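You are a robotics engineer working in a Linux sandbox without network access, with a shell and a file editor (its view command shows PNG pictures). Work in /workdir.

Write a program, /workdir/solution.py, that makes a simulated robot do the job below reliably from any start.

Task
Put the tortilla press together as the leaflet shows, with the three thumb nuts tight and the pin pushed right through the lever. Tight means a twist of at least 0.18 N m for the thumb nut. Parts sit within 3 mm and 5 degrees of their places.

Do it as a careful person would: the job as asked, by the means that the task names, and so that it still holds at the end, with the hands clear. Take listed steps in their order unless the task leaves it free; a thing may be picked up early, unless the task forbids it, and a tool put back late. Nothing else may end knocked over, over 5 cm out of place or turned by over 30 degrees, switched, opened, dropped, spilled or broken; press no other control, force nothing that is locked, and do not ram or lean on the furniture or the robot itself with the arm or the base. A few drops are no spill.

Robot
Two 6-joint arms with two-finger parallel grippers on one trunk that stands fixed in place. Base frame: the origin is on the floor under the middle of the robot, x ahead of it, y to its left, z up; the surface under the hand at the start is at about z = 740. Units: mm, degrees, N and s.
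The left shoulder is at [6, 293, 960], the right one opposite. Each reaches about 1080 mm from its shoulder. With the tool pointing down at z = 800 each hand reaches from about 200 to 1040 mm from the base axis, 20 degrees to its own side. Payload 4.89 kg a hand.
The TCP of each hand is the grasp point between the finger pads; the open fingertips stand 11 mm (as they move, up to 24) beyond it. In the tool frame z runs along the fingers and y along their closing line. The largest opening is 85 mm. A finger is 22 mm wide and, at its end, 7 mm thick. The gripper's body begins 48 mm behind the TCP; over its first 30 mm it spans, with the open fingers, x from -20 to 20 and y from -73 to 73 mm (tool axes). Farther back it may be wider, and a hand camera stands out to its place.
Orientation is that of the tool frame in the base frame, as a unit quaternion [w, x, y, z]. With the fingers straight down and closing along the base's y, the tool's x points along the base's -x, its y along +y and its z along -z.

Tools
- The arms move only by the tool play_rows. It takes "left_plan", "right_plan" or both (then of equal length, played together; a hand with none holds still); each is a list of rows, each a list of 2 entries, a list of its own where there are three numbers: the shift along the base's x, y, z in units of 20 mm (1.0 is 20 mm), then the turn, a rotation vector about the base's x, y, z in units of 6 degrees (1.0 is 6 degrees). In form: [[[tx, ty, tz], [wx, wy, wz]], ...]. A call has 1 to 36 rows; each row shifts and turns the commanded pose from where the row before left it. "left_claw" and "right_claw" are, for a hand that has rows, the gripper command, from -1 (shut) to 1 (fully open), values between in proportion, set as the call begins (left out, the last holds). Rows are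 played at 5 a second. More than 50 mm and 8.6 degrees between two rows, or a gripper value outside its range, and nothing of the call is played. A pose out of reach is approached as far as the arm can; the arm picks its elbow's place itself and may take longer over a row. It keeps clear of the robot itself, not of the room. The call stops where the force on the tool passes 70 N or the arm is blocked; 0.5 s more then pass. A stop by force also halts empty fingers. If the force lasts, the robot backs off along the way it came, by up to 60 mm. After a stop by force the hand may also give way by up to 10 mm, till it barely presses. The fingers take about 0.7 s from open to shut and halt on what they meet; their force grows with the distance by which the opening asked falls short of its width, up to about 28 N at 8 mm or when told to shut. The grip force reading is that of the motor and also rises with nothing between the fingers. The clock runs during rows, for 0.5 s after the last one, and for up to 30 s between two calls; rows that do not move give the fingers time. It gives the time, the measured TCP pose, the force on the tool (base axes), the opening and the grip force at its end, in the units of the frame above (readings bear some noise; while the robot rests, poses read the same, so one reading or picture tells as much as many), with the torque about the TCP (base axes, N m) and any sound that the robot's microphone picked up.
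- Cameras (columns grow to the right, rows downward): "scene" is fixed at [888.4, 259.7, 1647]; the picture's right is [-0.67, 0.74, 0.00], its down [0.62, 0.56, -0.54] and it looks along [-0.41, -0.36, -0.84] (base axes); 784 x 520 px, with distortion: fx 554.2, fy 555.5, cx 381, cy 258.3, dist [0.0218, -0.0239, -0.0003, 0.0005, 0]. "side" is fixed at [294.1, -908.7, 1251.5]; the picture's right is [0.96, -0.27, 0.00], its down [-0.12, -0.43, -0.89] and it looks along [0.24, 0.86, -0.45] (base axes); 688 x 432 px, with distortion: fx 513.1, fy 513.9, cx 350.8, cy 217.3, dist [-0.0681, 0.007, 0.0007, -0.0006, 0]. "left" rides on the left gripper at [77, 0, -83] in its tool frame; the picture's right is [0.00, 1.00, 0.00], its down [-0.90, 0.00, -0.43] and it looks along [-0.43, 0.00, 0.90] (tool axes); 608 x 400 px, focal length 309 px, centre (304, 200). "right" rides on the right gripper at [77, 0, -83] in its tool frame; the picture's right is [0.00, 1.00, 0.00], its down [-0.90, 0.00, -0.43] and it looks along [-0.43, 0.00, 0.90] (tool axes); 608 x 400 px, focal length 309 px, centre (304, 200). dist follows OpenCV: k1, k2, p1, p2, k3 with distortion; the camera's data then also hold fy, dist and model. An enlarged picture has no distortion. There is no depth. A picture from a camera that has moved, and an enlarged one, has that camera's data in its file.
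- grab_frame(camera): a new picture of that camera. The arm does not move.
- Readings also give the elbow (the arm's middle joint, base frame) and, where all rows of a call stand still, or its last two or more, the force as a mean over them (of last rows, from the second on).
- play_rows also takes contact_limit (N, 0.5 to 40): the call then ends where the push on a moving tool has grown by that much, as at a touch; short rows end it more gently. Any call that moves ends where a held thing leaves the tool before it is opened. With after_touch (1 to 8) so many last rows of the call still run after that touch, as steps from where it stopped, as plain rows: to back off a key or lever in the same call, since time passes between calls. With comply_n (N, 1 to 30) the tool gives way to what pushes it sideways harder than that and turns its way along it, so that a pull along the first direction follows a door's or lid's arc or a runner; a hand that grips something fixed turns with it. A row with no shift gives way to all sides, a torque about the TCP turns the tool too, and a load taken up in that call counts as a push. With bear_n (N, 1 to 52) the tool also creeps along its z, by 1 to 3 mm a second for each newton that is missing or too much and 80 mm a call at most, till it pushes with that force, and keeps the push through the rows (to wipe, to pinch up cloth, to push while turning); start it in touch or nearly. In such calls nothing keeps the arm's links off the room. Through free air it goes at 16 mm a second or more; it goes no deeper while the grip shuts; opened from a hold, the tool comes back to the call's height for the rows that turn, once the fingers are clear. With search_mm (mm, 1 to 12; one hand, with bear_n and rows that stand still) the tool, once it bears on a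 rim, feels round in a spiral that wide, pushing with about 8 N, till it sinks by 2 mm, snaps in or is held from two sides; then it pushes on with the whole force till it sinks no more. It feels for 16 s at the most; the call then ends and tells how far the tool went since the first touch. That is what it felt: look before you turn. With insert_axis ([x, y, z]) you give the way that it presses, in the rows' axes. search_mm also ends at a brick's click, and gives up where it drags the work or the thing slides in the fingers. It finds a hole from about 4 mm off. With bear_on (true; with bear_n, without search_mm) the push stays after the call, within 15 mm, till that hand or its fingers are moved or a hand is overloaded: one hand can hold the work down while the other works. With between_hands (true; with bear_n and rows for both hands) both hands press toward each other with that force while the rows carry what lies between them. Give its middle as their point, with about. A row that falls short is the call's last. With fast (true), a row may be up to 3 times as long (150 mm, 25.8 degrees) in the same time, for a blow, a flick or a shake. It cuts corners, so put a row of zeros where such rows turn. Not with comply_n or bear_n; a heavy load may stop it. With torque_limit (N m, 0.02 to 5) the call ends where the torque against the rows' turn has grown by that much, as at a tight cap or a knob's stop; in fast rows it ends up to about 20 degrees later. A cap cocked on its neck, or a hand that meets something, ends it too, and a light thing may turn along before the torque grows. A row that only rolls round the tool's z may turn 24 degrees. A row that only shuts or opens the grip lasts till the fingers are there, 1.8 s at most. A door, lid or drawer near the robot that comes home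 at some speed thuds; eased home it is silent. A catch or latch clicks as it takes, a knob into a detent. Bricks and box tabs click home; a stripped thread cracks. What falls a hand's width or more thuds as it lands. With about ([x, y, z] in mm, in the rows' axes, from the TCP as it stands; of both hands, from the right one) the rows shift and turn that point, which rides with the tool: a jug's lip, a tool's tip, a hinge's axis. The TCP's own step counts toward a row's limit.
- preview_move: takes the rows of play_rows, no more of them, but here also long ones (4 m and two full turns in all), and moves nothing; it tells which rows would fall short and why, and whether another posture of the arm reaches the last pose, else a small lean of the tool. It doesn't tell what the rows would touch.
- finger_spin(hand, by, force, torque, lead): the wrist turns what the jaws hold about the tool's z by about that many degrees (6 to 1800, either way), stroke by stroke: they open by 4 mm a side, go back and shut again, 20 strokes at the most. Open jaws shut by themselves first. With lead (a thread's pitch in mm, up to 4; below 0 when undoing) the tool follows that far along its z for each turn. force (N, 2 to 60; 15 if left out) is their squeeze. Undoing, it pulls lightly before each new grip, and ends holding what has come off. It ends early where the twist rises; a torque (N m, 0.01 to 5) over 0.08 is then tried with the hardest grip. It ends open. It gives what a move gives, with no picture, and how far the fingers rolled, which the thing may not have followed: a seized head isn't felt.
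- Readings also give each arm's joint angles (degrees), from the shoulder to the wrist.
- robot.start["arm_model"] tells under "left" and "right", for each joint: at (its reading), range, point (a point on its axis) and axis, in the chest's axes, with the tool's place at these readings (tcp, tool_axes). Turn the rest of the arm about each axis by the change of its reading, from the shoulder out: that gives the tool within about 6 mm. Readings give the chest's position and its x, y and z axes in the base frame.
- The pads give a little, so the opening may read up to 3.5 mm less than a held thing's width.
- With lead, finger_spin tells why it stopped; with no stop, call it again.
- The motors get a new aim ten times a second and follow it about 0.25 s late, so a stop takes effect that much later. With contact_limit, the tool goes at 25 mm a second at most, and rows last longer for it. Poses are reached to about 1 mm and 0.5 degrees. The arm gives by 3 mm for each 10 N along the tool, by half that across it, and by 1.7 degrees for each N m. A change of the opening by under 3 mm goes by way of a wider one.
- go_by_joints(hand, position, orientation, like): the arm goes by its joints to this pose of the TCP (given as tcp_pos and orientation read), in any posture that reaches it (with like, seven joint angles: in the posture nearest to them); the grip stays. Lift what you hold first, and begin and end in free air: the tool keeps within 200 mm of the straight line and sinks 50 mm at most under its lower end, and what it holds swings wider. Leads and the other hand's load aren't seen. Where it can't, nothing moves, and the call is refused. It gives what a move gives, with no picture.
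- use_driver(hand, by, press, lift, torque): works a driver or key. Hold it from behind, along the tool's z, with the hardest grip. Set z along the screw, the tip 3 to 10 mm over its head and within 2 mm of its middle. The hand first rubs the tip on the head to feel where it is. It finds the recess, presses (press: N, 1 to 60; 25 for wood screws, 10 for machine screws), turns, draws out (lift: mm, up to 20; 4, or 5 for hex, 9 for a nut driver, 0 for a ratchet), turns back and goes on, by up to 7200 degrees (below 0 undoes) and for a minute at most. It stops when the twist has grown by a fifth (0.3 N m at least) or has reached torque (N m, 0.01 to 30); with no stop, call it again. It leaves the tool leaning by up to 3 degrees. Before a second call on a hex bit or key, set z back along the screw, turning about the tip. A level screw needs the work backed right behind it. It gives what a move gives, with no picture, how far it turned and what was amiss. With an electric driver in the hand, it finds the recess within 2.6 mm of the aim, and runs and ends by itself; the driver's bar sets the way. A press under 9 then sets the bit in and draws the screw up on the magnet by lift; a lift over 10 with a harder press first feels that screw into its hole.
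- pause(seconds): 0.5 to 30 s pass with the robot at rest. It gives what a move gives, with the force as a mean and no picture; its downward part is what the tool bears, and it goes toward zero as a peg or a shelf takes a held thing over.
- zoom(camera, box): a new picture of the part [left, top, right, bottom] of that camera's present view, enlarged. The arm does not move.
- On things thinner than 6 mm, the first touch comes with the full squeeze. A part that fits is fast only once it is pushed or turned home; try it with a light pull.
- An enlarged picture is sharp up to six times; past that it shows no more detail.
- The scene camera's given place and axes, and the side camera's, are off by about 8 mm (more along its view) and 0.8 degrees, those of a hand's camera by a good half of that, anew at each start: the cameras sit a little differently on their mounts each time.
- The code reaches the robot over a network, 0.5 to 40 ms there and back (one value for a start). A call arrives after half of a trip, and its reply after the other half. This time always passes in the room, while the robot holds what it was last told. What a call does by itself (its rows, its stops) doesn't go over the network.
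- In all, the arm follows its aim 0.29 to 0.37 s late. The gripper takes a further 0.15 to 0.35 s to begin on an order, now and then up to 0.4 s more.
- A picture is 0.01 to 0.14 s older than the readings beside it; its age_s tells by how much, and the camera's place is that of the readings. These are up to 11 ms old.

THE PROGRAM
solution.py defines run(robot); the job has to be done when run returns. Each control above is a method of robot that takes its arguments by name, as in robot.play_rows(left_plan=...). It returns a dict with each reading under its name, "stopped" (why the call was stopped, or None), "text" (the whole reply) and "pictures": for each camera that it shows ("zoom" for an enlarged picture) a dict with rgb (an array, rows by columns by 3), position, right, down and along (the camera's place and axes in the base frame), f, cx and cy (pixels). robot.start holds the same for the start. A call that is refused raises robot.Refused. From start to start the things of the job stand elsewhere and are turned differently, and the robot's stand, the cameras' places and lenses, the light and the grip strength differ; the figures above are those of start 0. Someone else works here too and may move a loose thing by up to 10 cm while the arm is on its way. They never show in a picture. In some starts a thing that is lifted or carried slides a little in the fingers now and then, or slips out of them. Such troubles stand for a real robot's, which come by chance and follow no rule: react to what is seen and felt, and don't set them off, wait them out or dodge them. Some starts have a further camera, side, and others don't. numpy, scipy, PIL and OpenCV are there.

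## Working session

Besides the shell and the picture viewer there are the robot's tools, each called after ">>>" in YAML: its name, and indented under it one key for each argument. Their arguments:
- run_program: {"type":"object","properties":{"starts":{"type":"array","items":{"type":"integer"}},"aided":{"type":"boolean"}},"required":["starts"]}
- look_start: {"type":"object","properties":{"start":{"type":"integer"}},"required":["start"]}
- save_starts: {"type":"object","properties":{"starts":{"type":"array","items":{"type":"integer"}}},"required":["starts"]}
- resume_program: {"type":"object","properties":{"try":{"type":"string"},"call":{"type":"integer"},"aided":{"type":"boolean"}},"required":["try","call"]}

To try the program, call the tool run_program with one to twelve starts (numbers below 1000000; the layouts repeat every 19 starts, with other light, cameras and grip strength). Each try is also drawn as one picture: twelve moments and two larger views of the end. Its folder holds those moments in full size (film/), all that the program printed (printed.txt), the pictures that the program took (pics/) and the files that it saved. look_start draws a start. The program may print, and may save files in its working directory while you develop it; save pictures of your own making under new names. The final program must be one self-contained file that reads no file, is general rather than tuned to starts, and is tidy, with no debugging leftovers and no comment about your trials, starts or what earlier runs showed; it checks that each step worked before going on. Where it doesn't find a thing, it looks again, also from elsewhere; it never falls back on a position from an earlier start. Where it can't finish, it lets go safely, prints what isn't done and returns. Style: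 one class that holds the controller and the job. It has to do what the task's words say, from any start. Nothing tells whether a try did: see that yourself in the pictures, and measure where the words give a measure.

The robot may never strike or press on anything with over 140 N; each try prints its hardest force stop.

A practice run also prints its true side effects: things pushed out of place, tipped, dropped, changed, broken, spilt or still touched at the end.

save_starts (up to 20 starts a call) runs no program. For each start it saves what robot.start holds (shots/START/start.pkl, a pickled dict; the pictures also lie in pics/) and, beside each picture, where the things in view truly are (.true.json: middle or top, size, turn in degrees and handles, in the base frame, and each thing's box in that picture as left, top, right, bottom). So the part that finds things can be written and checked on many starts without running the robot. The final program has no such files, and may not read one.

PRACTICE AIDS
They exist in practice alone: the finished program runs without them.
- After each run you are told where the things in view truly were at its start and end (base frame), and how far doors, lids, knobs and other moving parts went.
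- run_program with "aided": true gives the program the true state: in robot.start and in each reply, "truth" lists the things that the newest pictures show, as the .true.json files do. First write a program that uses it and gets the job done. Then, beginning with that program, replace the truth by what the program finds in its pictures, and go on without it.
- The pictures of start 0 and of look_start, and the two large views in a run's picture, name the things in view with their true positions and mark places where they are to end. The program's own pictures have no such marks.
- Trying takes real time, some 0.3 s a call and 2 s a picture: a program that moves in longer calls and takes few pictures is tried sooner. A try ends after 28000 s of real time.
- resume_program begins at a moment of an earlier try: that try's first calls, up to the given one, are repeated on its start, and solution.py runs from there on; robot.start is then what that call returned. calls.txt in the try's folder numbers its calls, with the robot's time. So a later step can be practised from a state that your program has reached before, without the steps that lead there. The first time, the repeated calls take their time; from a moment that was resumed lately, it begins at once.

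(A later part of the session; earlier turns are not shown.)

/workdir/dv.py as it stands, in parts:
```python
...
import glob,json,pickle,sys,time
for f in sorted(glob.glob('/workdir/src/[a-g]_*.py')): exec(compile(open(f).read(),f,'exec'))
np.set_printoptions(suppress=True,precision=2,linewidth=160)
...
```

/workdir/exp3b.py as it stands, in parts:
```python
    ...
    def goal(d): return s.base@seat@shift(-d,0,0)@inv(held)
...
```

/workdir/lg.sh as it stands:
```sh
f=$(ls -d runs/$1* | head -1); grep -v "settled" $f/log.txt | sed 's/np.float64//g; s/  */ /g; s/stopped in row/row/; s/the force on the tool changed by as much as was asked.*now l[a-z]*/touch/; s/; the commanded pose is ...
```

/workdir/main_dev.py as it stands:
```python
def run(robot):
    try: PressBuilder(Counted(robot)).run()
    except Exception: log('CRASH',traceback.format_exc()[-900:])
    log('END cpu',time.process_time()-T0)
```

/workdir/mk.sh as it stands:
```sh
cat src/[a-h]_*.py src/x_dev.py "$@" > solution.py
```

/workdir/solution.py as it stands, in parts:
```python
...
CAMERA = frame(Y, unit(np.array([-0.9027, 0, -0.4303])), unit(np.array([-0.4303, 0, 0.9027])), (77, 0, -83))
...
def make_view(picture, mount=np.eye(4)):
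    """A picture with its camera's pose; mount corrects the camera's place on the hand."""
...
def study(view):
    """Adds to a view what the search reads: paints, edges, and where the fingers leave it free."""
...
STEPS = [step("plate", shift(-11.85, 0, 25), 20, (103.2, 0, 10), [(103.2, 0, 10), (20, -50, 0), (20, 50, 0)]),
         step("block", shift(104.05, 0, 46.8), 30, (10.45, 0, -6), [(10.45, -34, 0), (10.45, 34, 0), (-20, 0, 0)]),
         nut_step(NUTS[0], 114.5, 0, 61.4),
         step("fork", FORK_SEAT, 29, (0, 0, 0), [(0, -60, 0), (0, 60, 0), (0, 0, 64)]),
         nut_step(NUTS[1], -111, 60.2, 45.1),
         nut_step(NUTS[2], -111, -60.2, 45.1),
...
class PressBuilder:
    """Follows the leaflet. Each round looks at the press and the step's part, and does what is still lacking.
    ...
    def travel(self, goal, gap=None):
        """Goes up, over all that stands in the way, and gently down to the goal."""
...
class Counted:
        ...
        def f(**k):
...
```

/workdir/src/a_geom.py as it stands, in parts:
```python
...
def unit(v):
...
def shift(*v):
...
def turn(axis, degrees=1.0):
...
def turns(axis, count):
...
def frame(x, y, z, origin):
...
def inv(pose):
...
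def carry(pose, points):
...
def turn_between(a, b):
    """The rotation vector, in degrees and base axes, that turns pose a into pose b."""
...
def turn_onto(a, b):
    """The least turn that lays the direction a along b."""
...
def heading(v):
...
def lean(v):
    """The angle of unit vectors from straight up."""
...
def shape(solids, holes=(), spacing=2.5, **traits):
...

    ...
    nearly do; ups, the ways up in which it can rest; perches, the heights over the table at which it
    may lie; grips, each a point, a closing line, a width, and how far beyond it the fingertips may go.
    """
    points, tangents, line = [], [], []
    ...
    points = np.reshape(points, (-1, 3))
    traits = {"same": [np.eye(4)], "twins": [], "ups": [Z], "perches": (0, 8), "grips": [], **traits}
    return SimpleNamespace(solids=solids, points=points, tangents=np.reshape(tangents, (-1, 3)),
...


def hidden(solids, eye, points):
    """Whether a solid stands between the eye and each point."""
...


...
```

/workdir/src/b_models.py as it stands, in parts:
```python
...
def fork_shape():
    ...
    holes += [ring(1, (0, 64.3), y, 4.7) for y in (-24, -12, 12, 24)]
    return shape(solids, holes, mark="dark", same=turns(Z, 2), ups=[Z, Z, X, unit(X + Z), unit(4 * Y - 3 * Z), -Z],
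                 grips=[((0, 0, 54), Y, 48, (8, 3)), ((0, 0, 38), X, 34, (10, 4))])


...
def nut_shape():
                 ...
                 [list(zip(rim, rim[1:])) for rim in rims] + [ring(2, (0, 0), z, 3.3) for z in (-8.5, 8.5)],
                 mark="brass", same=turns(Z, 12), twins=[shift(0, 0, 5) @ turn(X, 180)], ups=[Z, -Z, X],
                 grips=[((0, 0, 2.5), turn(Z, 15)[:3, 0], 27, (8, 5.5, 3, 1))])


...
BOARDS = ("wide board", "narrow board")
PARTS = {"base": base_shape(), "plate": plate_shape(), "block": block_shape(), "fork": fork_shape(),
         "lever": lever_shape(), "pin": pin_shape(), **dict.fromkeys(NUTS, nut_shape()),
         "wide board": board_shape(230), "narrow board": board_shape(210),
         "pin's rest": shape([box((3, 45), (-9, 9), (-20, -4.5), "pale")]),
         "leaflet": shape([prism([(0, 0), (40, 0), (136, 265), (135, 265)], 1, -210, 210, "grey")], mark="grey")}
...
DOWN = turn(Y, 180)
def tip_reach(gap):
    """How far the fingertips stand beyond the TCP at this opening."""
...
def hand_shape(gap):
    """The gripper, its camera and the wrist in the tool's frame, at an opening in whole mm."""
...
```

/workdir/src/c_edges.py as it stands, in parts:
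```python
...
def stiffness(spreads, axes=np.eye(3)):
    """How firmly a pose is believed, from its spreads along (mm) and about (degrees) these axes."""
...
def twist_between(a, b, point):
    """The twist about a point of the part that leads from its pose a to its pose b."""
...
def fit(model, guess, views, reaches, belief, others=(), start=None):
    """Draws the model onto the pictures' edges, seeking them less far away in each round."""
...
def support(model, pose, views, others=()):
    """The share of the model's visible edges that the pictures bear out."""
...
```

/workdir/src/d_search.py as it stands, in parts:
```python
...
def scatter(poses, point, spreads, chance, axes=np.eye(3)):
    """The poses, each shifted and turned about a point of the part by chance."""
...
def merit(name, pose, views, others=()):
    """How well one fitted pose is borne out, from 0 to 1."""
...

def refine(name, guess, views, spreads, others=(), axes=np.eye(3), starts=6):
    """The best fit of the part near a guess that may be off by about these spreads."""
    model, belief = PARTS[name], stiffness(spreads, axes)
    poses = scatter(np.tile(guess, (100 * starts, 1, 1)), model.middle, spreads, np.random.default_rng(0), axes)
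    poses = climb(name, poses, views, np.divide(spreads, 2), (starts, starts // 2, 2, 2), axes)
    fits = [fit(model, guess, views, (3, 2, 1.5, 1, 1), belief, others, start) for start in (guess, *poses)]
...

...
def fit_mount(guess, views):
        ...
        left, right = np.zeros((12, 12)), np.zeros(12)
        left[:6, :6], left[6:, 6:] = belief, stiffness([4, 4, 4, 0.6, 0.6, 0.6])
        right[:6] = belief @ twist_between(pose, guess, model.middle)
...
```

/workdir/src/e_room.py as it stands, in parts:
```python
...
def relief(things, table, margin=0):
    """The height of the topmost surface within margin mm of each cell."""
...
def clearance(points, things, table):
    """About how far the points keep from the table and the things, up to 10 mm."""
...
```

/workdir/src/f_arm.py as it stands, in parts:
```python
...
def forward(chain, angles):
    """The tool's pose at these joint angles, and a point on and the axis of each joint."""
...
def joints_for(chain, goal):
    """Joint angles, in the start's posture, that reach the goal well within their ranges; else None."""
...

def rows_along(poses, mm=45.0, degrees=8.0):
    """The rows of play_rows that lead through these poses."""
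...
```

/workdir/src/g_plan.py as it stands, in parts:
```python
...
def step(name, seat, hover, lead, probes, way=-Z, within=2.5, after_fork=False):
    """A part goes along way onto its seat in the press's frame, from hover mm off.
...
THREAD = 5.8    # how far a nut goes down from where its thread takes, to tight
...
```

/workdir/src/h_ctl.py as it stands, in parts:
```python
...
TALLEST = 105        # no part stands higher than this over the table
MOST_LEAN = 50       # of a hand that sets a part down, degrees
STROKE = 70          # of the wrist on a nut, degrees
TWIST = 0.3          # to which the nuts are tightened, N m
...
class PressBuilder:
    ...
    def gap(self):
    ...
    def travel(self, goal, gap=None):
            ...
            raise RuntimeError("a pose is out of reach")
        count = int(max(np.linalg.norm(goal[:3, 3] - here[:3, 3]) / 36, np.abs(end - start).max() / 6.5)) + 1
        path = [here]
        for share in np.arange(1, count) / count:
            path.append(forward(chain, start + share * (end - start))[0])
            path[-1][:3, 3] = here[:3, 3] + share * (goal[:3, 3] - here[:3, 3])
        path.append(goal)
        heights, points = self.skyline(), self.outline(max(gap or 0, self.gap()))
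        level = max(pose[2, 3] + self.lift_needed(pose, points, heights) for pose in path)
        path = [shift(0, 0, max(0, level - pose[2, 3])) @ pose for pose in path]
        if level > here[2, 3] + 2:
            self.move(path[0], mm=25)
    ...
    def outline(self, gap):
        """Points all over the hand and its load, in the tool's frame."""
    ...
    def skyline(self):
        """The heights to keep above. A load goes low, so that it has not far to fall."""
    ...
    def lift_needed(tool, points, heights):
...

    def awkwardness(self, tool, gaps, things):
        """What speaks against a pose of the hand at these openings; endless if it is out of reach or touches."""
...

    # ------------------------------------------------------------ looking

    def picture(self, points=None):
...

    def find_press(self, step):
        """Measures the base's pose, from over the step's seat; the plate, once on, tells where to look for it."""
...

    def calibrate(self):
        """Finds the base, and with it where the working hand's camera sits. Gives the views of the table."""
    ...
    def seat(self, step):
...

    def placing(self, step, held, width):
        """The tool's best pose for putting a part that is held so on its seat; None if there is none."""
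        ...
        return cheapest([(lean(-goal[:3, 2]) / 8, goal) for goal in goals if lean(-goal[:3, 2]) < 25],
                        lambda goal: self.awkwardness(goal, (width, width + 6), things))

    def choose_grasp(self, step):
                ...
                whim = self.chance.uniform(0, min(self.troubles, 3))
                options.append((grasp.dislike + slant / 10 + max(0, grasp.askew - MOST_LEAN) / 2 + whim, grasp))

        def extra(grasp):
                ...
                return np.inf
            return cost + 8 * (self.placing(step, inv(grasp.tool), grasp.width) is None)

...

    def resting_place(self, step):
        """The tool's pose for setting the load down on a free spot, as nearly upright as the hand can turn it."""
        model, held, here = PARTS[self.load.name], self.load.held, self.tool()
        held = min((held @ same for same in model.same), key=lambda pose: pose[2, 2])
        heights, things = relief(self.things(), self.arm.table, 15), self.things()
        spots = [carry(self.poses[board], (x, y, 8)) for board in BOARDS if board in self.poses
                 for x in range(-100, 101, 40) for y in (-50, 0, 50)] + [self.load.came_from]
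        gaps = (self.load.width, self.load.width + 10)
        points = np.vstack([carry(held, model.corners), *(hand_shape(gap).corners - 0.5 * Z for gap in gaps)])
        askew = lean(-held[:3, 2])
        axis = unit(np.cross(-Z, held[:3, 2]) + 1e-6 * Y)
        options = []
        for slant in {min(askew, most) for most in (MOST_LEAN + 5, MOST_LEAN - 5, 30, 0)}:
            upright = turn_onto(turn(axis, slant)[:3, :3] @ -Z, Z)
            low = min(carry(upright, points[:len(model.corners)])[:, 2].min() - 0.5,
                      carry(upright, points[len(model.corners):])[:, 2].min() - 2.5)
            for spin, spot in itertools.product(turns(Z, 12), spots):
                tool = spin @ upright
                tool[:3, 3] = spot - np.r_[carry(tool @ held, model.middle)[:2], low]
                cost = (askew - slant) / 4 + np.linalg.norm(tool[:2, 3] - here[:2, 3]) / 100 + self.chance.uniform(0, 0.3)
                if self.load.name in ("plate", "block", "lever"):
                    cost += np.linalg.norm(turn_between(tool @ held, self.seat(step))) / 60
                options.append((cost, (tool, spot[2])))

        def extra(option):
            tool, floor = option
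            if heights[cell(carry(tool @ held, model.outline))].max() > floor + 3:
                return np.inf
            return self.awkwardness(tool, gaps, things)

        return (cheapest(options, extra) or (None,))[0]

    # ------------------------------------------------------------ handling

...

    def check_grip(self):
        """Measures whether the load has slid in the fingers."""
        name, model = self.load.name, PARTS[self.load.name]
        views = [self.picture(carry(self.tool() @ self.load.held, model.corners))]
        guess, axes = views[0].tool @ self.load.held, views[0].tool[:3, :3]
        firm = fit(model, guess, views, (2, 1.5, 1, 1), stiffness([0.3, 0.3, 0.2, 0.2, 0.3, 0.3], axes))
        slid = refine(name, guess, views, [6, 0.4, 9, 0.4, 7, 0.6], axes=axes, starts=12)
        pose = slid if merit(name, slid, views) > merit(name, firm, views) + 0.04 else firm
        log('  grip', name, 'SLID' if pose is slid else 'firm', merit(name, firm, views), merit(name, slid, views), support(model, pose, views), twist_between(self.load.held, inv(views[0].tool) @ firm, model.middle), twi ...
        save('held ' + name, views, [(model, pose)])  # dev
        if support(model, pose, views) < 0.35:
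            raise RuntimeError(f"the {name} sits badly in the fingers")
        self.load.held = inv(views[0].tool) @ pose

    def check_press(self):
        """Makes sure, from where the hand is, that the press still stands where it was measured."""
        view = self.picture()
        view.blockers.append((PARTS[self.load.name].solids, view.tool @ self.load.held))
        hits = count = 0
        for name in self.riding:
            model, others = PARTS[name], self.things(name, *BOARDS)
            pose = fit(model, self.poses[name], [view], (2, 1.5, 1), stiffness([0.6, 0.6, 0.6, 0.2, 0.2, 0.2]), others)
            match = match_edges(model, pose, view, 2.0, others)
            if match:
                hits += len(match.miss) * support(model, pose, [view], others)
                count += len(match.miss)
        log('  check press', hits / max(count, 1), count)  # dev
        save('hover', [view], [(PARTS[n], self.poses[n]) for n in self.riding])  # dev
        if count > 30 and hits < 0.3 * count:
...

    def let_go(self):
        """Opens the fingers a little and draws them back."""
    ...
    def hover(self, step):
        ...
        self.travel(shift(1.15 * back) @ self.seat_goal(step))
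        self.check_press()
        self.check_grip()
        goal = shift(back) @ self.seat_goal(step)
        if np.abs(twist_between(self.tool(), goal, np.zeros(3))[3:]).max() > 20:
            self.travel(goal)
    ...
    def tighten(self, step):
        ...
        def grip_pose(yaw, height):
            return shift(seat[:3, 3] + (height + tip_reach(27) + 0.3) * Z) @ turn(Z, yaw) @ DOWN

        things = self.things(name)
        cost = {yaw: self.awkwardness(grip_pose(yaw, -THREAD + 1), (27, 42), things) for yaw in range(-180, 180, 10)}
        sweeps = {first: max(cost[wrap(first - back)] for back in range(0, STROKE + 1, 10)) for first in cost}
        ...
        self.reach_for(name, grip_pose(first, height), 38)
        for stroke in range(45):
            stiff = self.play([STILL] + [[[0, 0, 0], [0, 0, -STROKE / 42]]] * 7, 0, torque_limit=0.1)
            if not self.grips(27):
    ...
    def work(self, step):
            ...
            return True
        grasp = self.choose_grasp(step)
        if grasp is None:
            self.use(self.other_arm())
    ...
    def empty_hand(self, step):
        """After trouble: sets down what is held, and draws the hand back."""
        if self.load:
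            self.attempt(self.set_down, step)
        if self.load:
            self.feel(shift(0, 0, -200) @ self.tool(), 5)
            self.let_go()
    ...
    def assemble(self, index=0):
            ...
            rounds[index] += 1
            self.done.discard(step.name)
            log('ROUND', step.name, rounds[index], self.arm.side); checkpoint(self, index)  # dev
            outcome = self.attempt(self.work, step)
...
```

```bash
cd /workdir && for r in runs/024*; do ls -l --time-style=full-iso $r/state_46.pkl $r/log.txt $r/film.png | awk '{print $7,$9}'; tail -1 $r/log.txt; done; X="press \[|before|stop |spin|ROUND|grasp|seek|misses" sh lg.sh 024_start44 | head -48 | cut -c1-140
```

```text
00:00:00.000000000 runs/024_start38/film.png
19:05:31.401972753 runs/024_start38/log.txt
18:48:50.249628134 runs/024_start38/state_46.pkl
[426] END cpu 61.69
00:00:00.000000000 runs/024_start43/film.png
19:11:18.084431763 runs/024_start43/log.txt
18:48:47.204084590 runs/024_start43/state_46.pkl
[567] END cpu 68.09
00:00:00.000000000 runs/024_start44/film.png
19:07:27.473967541 runs/024_start44/log.txt
18:48:48.664249627 runs/024_start44/state_46.pkl
[480] END cpu 65.64
[23] calibrated right 6 [618.8 -16.6 739.8][ 0. -0. 170.9] [ -2.8 3.6 -17.7][ 0.2 -0.1 -0.7] [(0.81), (0.84), (0.89), (0.79), (0.86), (0.76)
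[46] calibrated left 6 [619.7 -15.8 741.5][ 0.1 0. 170.2] [ 2.7 -2.9 -3.6][-0.4 -0.2 0.4] [(0.77), (0.78), (0.9), (0.82), (0.91), (0.84)]
[46] leaflet 0.48 [865. -26.6 741.6][-0. 0. 0.2]
[54] find plate [536.7 220.5 748.6][ 0.2 -0.6 -0.3] [(0.76)] merit 0.78 off 1.33
[61] grip plate SLID 0.61 0.72 0.73 [ 0.24 -0.04 -0.19 0.31 -0.06 0.02] [ 1.18 0.43 -1.51 -0.09 -0.61 -0.03]
[65] check press 0.83 460
[66] grip plate firm 0.74 0.75 0.76 [ 0.04 -0.04 0.14 -0.01 0.18 -0.05] [ 0.13 -0.07 0.35 -0.09 0.75 -0.03]
[69] pushed plate lacking 1.75 [-0.8, 0.6, -3.8] [-0.05, 0.0, 0.0]
[80] find plate [631.9 -17.3 765.6][ 0.4 -0.1 170.1] [(0.62), (0.6)] merit 0.67 off 2.28
[88] find block [715.9 220.8 755.8][ 0.5 -0.1 -0.1] [(0.9), (0.73)] merit 0.9 off 1.46
[96] grip block firm 0.85 0.86 0.88 [ 0.5 0.13 -0.86 0.04 -0.32 0.07] [ 0.68 0.14 -1.15 0.14 -0.16 0.09]
[96] set down block [700.3 219.4 756.9][ 0. -0. 162.7] slant 0.34
[111] find block [700.6 220.4 755.6][ -0.4 -0.7 162.6] [(0.9), (0.72)] merit 0.91 off 2.05
[119] grip block firm 0.89 0.89 0.92 [ 0.56 0.17 -0.83 -0.05 -0.32 0.34] [ 0.72 0.16 -1.12 -0.04 -0.14 0.31]
[119] set down block [700.6 220.4 756.5][ -0. -0. 172.] slant 0.7
[134] find block [700.1 222.1 756. ][ -0.3 -0.3 172. ] [(0.93), (0.75)] merit 0.93 off 1.52
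[141] grip block firm 0.89 0.89 0.93 [ 0.57 0.16 -0.67 0.09 -0.32 0.37] [ 0.7 0.15 -0.91 0.2 -0.18 0.35]
[145] check press 0.71 430
[146] grip block firm 0.88 0.88 0.92 [ 0.11 0.02 -0.16 -0. 0.08 0.03] [ 0.16 0.01 -0.25 0. 0.15 0.01]
[152] pushed block lacking 1.94 [0.6, 0.8, 0.1] [0.02, 0.03, -0.01]
[163] find block [517.5 1.9 788.8][ -0.3 -0.5 170.3] [(0.81), (0.63)] merit 0.82 off 1.77
[172] find first nut [ 556.8 -198. 756.3][ -1.9 1.8 -93.7] [(0.83), (0.52)] merit 0.85 off 2.35
[180] grip first nut SLID 0.49 0.82 0.8 [-0.27 0.13 -0.17 0.15 -0.07 0.01] [-1.37 -0.13 -0.17 0.08 1.08 0.26]
[184] check press 0.68 774
[185] grip first nut firm 0.81 0.82 0.82 [ 0.05 -0.09 -0.12 0.06 -0.03 0.09] [ 0.3 -0.11 -0.44 0.16 0.16 0.25]
[187] pushed first nut lacking 0.42 [0.1, 0.1, 0.0] [-0.03, 0.0, 0.0]
[198] find first nut [506. 1.7 807.2][ 3.1 0.8 140.8] [(0.79), (0.5)] merit 0.82 off 0.71
[198] tighten first nut yaw 70 0.26 height 0.21
[276] find first nut [502.7 0. 800.8][-0.1 2.6 0.5] [(0.82), (0.52)] merit 0.83 off 6.5
[284] find fork [ 765.9 -276.3 748.1][ -0. 0.1 -85. ] [(0.84)] merit 0.85 off 2.72
[293] grip fork firm 0.75 0.79 0.78 [ 0. -0.31 -0.33 -0.18 0.21 -0.16] [ 0.22 -0.27 -0.48 -0.15 0.93 -0.32]
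[294] TROUBLE the fork slipped out of the fingers
[305] find fork [ 759.6 -279.9 747.7][-0.1 -0. 93.1] [(0.11), (0.82)] merit 0.81 off 114.54
[314] grip fork firm 0.75 0.78 0.77 [-0. -0.23 -0.41 -0.01 0.29 -0.07] [ 0.49 -0.22 -1.09 0.05 0.49 -0.21]
[318] check press 0.56 399
[319] grip fork firm 0.69 0.7 0.72 [ 0.12 -0.07 -0.23 0.1 0.17 -0.14] [ 0.52 -0.31 -0.95 0.35 -0.01 0.13]
[322] pushed fork lacking 0.65 [0.1, -0.4, -0.9] [-0.13, 0.0, 0.0]
[333] find fork [723.6 -34.1 765.3][ 0.5 0. 171.6] [(0.85)] merit 0.83 off 0.65
[341] find second nut [ 597.2 -293.7 757. ][ 1.9 2.1 125.8] [(0.8), (0.5)] merit 0.82 off 2.8
[349] grip second nut firm 0.8 0.82 0.79 [-0.61 -0.1 0.19 0.09 0.81 0.02] [-0.65 -0.18 0.34 0.08 1.96 -0.12]
[353] check press 0.55 416
[354] grip second nut firm 0.79 0.78 0.82 [-0.09 0.02 0.12 -0.03 0.48 -0.14] [-0.08 0.03 0.16 -0.19 0.91 -0.34]
[356] pushed second nut lacking 0.52 [-0.7, -0.2, 0.3] [-0.03, 0.03, -0.01]
[367] find second nut [714.7 -94.3 790.8][ 1.8 1.4 51.6] [(0.77), (0.49)] merit 0.8 off 0.49
[367] TROUBLE there is no room to turn the second nut
[375] find fork [724.1 -33.9 765.3][ 0.2 -0.1 171.6] [(0.85)] merit 0.81 off 0.35
[383] find second nut [714.7 -94.6 791.3][ -2.6 0.1 -98.5] [(0.78), (0.5)] merit 0.81 off 0.7
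[383] TROUBLE there is no room to turn the second nut
```

```bash
cd /workdir && cat > ed.py <<'E'
def sub(f,a,b,n=1):
    s=open(f).read(); assert s.count(a)>=1,(f,a); assert n==0 or s.count(a)==n,(f,a,s.count(a)); open(f,'w').write(s.replace(a,b))
def block(f,a,b,new):
    s=open(f).read(); i=s.index(a); j=s.index(b,i+1) if b else len(s); open(f,'w').write(s[:i]+new+s[j:])
A,B,C,D,E_,F,G,H=['/workdir/src/'+n+'.py' for n in 'a_geom b_models c_edges d_search e_room f_arm g_plan h_ctl'.split()]
E
python3 - <<'E'
from ed import *
sub(A,'''def hidden(solids''','''def joined(pieces):
    """One model made of several, each given with its pose in their common frame."""
    solids = []
    for model, pose in pieces:
        for s in model.solids:
            normals = s.normals @ pose[:3, :3].T
            solids.append(SimpleNamespace(normals=normals, offsets=s.offsets + normals @ pose[:3, 3],
                                          round=s.round and (carry(pose, s.round[0]), s.round[1])))
    points = np.vstack([carry(pose, model.points) for model, pose in pieces])
    return SimpleNamespace(solids=solids, points=points, middle=points.mean(0),
                           tangents=np.vstack([model.tangents @ pose[:3, :3].T for model, pose in pieces]),
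                           line=np.concatenate([model.line + 2000 * k for k, (model, _) in enumerate(pieces)]))


def hidden(solids''')
sub(D,'''def refine(name, guess, views, spreads, others=(), axes=np.eye(3), starts=6):
    """The best fit of the part near a guess that may be off by about these spreads."""
    model, belief = PARTS[name], stiffness(spreads, axes)
    poses = scatter(np.tile(guess, (100 * starts, 1, 1)), model.middle, spreads, np.random.default_rng(0), axes)
''','''def refine(name, guess, views, spreads, others=(), axes=np.eye(3), starts=6, pivot=None):
    """The best fit of the part near a guess that may be off by about these spreads, turned about pivot."""
    model, belief = PARTS[name], stiffness(spreads, axes)
    pivot = model.middle if pivot is None else pivot
    poses = scatter(np.tile(guess, (100 * starts, 1, 1)), pivot, spreads, np.random.default_rng(0), axes)
''')
sub(D,"stiffness([4, 4, 4, 0.6, 0.6, 0.6])","stiffness([4, 4, 9, 0.6, 0.6, 0.6])")
sub(F,'''def rows_along''','''def wrist_points(chain, angles):
    """Points all round the wrist's links and the forearm's end."""
    elbow, outer, inner = forward(chain, angles)[1][2:5]
    centres = np.vstack([np.linspace(inner, outer, 3), np.linspace(outer, elbow, 9)[1:4]])
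    ways = unit(np.array([way for way in itertools.product((-1, 0, 1), repeat=3) if any(way)], float))
    return (centres[:, None] + 58 * ways).reshape(-1, 3)


def rows_along''')
sub(H,"STROKE = 70 ","STROKE = 60 ")
block(H,"        count = int(max(np.linalg.norm(goal","        path = [shift(0, 0, max(0, level",'''        count = int(max(np.linalg.norm(goal[:3, 3] - here[:3, 3]) / 36, np.abs(end - start).max() / 6.5)) + 1
        heights, points = self.skyline(), self.outline(max(gap or 0, self.gap()))
        path, level = [], 0
        for share, angles in zip(np.linspace(0, 1, count + 1), np.linspace(start, end, count + 1)):
            pose = forward(chain, angles)[0]
            wrist = carry(inv(pose), wrist_points(chain, angles))
            pose[:3, 3] = here[:3, 3] + share * (goal[:3, 3] - here[:3, 3])
            path.append({0: here, 1: goal}.get(share, pose))
            level = max(level, pose[2, 3] + self.lift_needed(path[-1], np.vstack([points, wrist]), heights))
''')
block(H,"    def awkwardness","    # ------------------------------------------------------------ looking",'''    def awkwardness(self, tool, gaps, things, room=1.2):
        """What speaks against a pose of the hand at these openings; endless if it is out of reach or lacks room."""
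        points = carry(tool, np.vstack([hand_shape(round(gap)).outline for gap in gaps]))
        if clearance(points, things, self.arm.table) < room:
            return np.inf
        angles = joints_for(self.arm.chain, tool)
        if angles is None or clearance(wrist_points(self.arm.chain, angles), things, self.arm.table) < 5:
            return np.inf
        return abs(angles[5]) / 150 + 0.6 * max(0, 5 - clearance(points + 4 * Z, things, self.arm.table))

''')
block(H,"    def find_press(","    def calibrate(",'''    def fit_press(self, step, views):
        """The base's pose as the views show it together with the parts that are on it, and its support."""
        guess, names = self.poses["base"], sorted(self.riding - {step.name})
        press = joined([(PARTS[name], inv(guess) @ self.poses[name]) for name in names])
        others, belief = self.things(*names, *BOARDS), stiffness([4, 4, 0.01, 0.01, 0.01, 1.5])
        fits = [fit(press, guess, views, (3, 2, 1.5, 1, 1), belief, others, guess @ shift(*aside))
                for aside in (0 * X, 5 * X, -5 * X, 5 * Y, -5 * Y)]
        supports = [support(press, pose, views, others) for pose in fits]
        best = np.argmax(np.add(supports, [0.02, 0, 0, 0, 0]))
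        log('  press', show(fits[best]), np.array(supports), 'moved', twist_between(guess, fits[best], np.zeros(3))[[0, 1, 5]])  # dev
        save('press', views[:1], [(press, fits[best])])  # dev
        return fits[best], supports[best]

    def move_press(self, pose):
        change = pose @ inv(self.poses["base"])
        self.poses.update({name: change @ self.poses[name] for name in self.riding})

    def find_press(self, step):
        """Measures the base's pose, from over the step's seat; the plate, once on, tells where to look for it."""
        model, known = PARTS["base"], dict(self.poses)
        sign = "plate" if "plate" in self.done else "base"
        for guess in self.guesses(sign, tuple(self.riding)):
            guess = guess @ inv(known[sign]) @ known["base"]
            guess = shift(guess[:2, 3], self.arm.table) @ turn(Z, heading(guess[:3, 0]))
            self.move_press(guess)
            views = self.look_at(carry(guess, (0.5 * step.seat[0, 3], 0, 30)), 280, points=carry(guess, model.corners))
            pose, value = self.fit_press(step, views)
            if value > 0.45:
                firm = stiffness([0.3, 0.3, 0.01, 0.01, 0.01, 0.15])
                self.move_press(pose)
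                self.move_press(fit(model, pose, views, (1.5, 1, 1), firm, self.things("base", *BOARDS)))
                log('  base', show(self.poses["base"]), twist_between(pose, self.poses["base"], np.zeros(3))[[0, 1, 5]])  # dev
                return
            self.poses.update(known)
        raise RuntimeError("the base can't be found")

''')
block(H,"    def check_grip(","    def let_go(",'''    def check_grip(self):
        """Measures whether the load has slid or swung in the fingers."""
        name, model, others = self.load.name, PARTS[self.load.name], self.things(*BOARDS)
        views = [self.picture(carry(self.tool() @ self.load.held, model.corners))]
        guess, axes = views[0].tool @ self.load.held, views[0].tool[:3, :3]
        pads = carry(inv(self.load.held), (0, 0, tip_reach(self.load.width) - 10))
        pose = fit(model, guess, views, (2, 1.5, 1, 1), stiffness([0.3, 0.3, 0.2, 0.2, 0.3, 0.3], axes), others)
        for swing in (7, 40):
            slid = refine(name, guess, views, [6, 0.4, 9, 0.4, swing, 0.6], others, axes, 10 + swing // 2, pads)
            log('  grip', name, merit(name, pose, views, others), merit(name, slid, views, others), twist_between(self.load.held, inv(views[0].tool) @ pose, model.middle).round(1), twist_between(self.load.held, inv(views[0].tool) @ slid, model.middle).round(1))  # dev
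            if merit(name, slid, views, others) > merit(name, pose, views, others) + 0.04:
                pose = slid
            if support(model, pose, views, others) > 0.58:
                break
        save('held ' + name, views, [(model, pose)])  # dev
        if support(model, pose, views, others) < 0.35:
            raise RuntimeError(f"the {name} sits badly in the fingers")
        self.load.held = inv(views[0].tool) @ pose

    def check_press(self, step):
        """Makes sure, from where the hand is, that the press still stands where it was measured."""
        view = self.picture()
        view.blockers.append((PARTS[self.load.name].solids, view.tool @ self.load.held))
        pose, value = self.fit_press(step, [view])
        if value < 0.3 or np.linalg.norm(twist_between(self.poses["base"], pose, step.seat[:3, 3])[:3]) > 4:
            raise RuntimeError("the press is no longer where it was")

''')
sub(H,'''        self.check_press()
        self.check_grip()
''','''        self.check_grip()
        self.check_press(step)
''')
sub(H,"def placing(self, step, held, width):","def placing(self, step, held, width, room=0.0):")
sub(H,"self.awkwardness(goal, (width, width + 6), things))","self.awkwardness(goal, (width, width + 6), things, room))")
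sub(H,"self.placing(step, inv(grasp.tool), grasp.width) is None","self.placing(step, inv(grasp.tool), grasp.width, 1.5) is None")
block(H,"    def resting_place(","        def extra(option):",'''    def resting_place(self, step):
        """The tool's pose for setting the load down on a free spot, as nearly upright as the hand can turn it.

        What would tip back from there is laid on its side, its top toward the robot, to be righted with the next grip.
        """
        model, held, here = PARTS[self.load.name], self.load.held, self.tool()
        held = min((held @ same for same in model.same), key=lambda pose: pose[2, 2])
        up = held[:3, 2]
        on_side = lean(-up) > MOST_LEAN + model.rights
        if on_side:
            up = unit(up[2] * up - Z + 1e-6 * X)
        heights, things = relief(self.things(), self.arm.table, 15), self.things()
        spots = [carry(self.poses[board], (x, y, 8)) for board in BOARDS if board in self.poses
                 for x in range(-100, 101, 40) for y in (-50, 0, 50)] + [self.load.came_from]
        gaps = (self.load.width, self.load.width + 10)
        points = np.vstack([carry(held, model.corners), *(hand_shape(gap).corners - 0.5 * Z for gap in gaps)])
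        askew, axis = lean(-up), unit(np.cross(-Z, up) + 1e-6 * Y)
        options = []
        for slant in {min(askew, most) for most in (MOST_LEAN, MOST_LEAN - 10, 30, 0)}:
            upright = turn_onto(turn(axis, slant)[:3, :3] @ -Z, Z)
            low = min(carry(upright, points[:len(model.corners)])[:, 2].min() - 0.5,
                      carry(upright, points[len(model.corners):])[:, 2].min() - 2.5)
            for spin, spot in itertools.product(turns(Z, 12), spots):
                tool = spin @ upright
                tool[:3, 3] = spot - np.r_[carry(tool @ held, model.middle)[:2], low]
                cost = (askew - slant) / 4 + np.linalg.norm(tool[:2, 3] - here[:2, 3]) / 100 + self.chance.uniform(0, 0.3)
                if on_side:
                    cost += 4 * (tool @ held)[0, 2]
                elif self.load.name in ("plate", "block", "lever"):
                    cost += np.linalg.norm(turn_between(tool @ held, self.seat(step))) / 60
                options.append((cost, (tool, spot[2])))

''')
sub(H,"MOST_LEAN = 50 ","MOST_LEAN = 55 ")
sub(H,"max(0, grasp.askew - MOST_LEAN) / 2","max(0, grasp.askew - MOST_LEAN + 5) / 2")
sub(A,'''"grips": [], **traits}''','''"grips": [], "rights": 60, **traits}''')
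sub(A,'''    may lie; grips, each a point, a closing line, a width, and how far beyond it the fingertips may go.
''','''    may lie; rights, the lean from which it still falls upright; grips, each a point, a closing line,
    a width, and how far beyond the point the fingertips may go.
''')
sub(B,'''unit(4 * Y - 3 * Z), -Z],
                 grips=''','''unit(4 * Y - 3 * Z), -Z],
                 rights=24, grips=''')
sub(B,'''ups=[Z, -Z, X],
                 grips=''','''ups=[Z, -Z, X],
                 rights=24, grips=''')
sub(H,'''        cost = {yaw: self.awkwardness(grip_pose(yaw, -THREAD + 1), (27, 42), things) for''','''        cost = {yaw: self.awkwardness(grip_pose(yaw, -THREAD + 1), (27, 42), things, 0.5) for''')
sub(H,"* Z) @ turn(Z, yaw) @ DOWN","* Z) @ turn(Z, heading(seat[:3, 0]) + yaw) @ DOWN")
sub(H,"range(45):","range(55):")
sub(H,"[[[0, 0, 0], [0, 0, -STROKE / 42]]] * 7","[[[0, 0, 0], [0, 0, -STROKE / 36]]] * 6")
sub(H,'''        grasp = self.choose_grasp(step)
        if grasp is None:''','''        if name in self.done:
            self.done.remove(name)
            raise RuntimeError(f"the {name} seems to have left its place")
        grasp = self.choose_grasp(step)
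        if grasp is None:''')
sub(H,'''            self.done.discard(step.name)
''','')
sub(H,'''        if self.load:
            self.attempt(self.set_down, step)
''','''        if self.load:
            self.attempt(self.check_grip)
            self.attempt(self.set_down, step)
''')
E
sh mk.sh main_dev.py; python3 -c "import solution"; sed -n '/def empty_hand/,/def prepare/p' src/h_ctl.py
```

```text
    def empty_hand(self, step):
        """After trouble: sets down what is held, and draws the hand back."""
        if self.load:
            self.attempt(self.check_grip)
            self.attempt(self.set_down, step)
        if self.load:
            self.feel(shift(0, 0, -200) @ self.tool(), 5)
            self.let_go()
        elif self.tool()[2, 3] < self.arm.table + TALLEST + 30:
            self.play([STILL] * 3, max(self.gap(), 30) + 6)
            self.feel(self.tool() @ shift(0, 0, -40), 25)

    def prepare(self):
```

```bash
cd /workdir && cat > stub.py <<'E'
import os; os.environ["OMP_NUM_THREADS"]=os.environ["OPENBLAS_NUM_THREADS"]="1"
import glob,json,pickle,sys,time
src=open('/workdir/solution.py').read(); exec(compile(src,'/workdir/solution.py','exec'))
def log(*a): print(*[round(float(x), 2) if isinstance(x, (float, np.floating)) else x for x in a])
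def save(*a): pass
def load(run,call):
    s=PressBuilder.__new__(PressBuilder); vars(s).update(pickle.load(open(glob.glob(f'/workdir/runs/{run}*/state_{call}.pkl')[0],'rb'))); return s
def pics(run):
    """call number -> json path, for grab_frame/zoom calls"""
    d=glob.glob(f'/workdir/runs/{run}*')[0]
    calls=[int(l.split()[0]) for l in open(d+'/calls.txt') if l.split()[0].isdigit() and l.split()[-1] in('zoom','grab_frame')]
    fs=[f for f in sorted(glob.glob(d+'/pics/*.json')) if not os.path.basename(f).startswith('000')]
    return dict(zip(calls,fs))
def viewat(s,f,gap=85):
    p=json.load(open(f)); p['rgb']=cv2.imread(f[:-4]+'png')[:,:,::-1]
    v=make_view(p,s.arm.mount); v.tool=v.told@inv(CAMERA); v.cast=s.arm.cast; v.blockers=[(hand_shape(gap).in_view,v.tool)]; return study(v)
def setpose(s,T,gap=85):
    q=Rotation.from_matrix(T[:3,:3]).as_quat(); a=joints_for(s.arm.chain,T); side=s.arm.side
    s.reading={side+'_orientation':[q[3],*q[:3]],side+'_tcp_pos':T[:3,3],side+'_finger_gap':gap,side+'_gripper_force':30,side+'_joint angles':np.insert(a,2,0),'stopped':None,side+'_contact_force':0}; s.arm.bias*=0
E
cat > t14.py <<'E'
exec(open('stub.py').read())
P=pics('024_start43'); print([k for k in P if 436<k<448], len(P))
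s=load('024_start43',439); s.arm=s.arms[0]; s.poses['base'][2,3]=s.arm.table
t=time.time(); vs=[viewat(s,P[k]) for k in P if 439<k<=444]; print(len(vs)); s.fit_press(STEPS[4],vs); print(time.time()-t)
s=load('024_start43',538); vs=[viewat(s,P[k]) for k in P if 538<k<=542]; s.fit_press(STEPS[3],vs)
s=load('024_start43',307); g=s.choose_grasp(STEPS[3]); T=s.poses['fork']@g.tool; print(g.askew,show(T))
setpose(s,shift(0,0,20)@T,g.width); s.load=SimpleNamespace(name='fork',width=g.width,held=inv(g.tool),came_from=np.r_[s.poses['fork'][:2,3],740])
t=time.time(); R=s.resting_place(STEPS[3]); print(show(R),show(R@s.load.held),(R@s.load.held)[:3,2],time.time()-t)
s.move=lambda *p,**k: print('move',len(p),show(p[-1])); s.feel=lambda *p,**k: True
s.travel(R)
s.poses['fork']=R@s.load.held; s.load=None; g=s.choose_grasp(STEPS[3]); T=s.poses['fork']@g.tool; print(g.askew,show(T))
setpose(s,shift(0,0,20)@T,g.width); s.load=SimpleNamespace(name='fork',width=g.width,held=inv(g.tool),came_from=np.r_[s.poses['fork'][:2,3],740])
R=s.resting_place(STEPS[3]); print(show(R),show(R@s.load.held),(R@s.load.held)[:3,2])
E
python3 t14.py
```

```text
[437, 439, 442, 444, 446] 162
2
  press [706.1 -49.5 740.2][ 0.  -0.  -1.6] [0.56 0.32 0.29 0.33 0.36] moved [ 0.58 -0.86 -0.14]
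2.030503511428833
  press [706.9 -50.9 740.2][ 0.   0.  -1.5] [0.68 0.37 0.33 0.39 0.36] moved [-0.25  0.06 -0.  ]
30.00000000000003 [ 889.2 -365.3  808.3][   0.2 -174.7   -0.5]
[ 850.  -365.1  806.2][  0. 150.   0.] [ 856.8 -365.1  740.5][  -0.    0. -180.] [0. 0. 1.] 0.12547779083251953
move 11 [ 850.  -365.1  826.5][  0. 150.   0.]
0.0 [ 856.8 -365.1  808. ][  -0. -180.   -0.]
[ 856.8 -365.1  808. ][  -0. -180.   -0.] [ 856.8 -365.1  740.5][  -0.    0. -180.] [0. 0. 1.]
```

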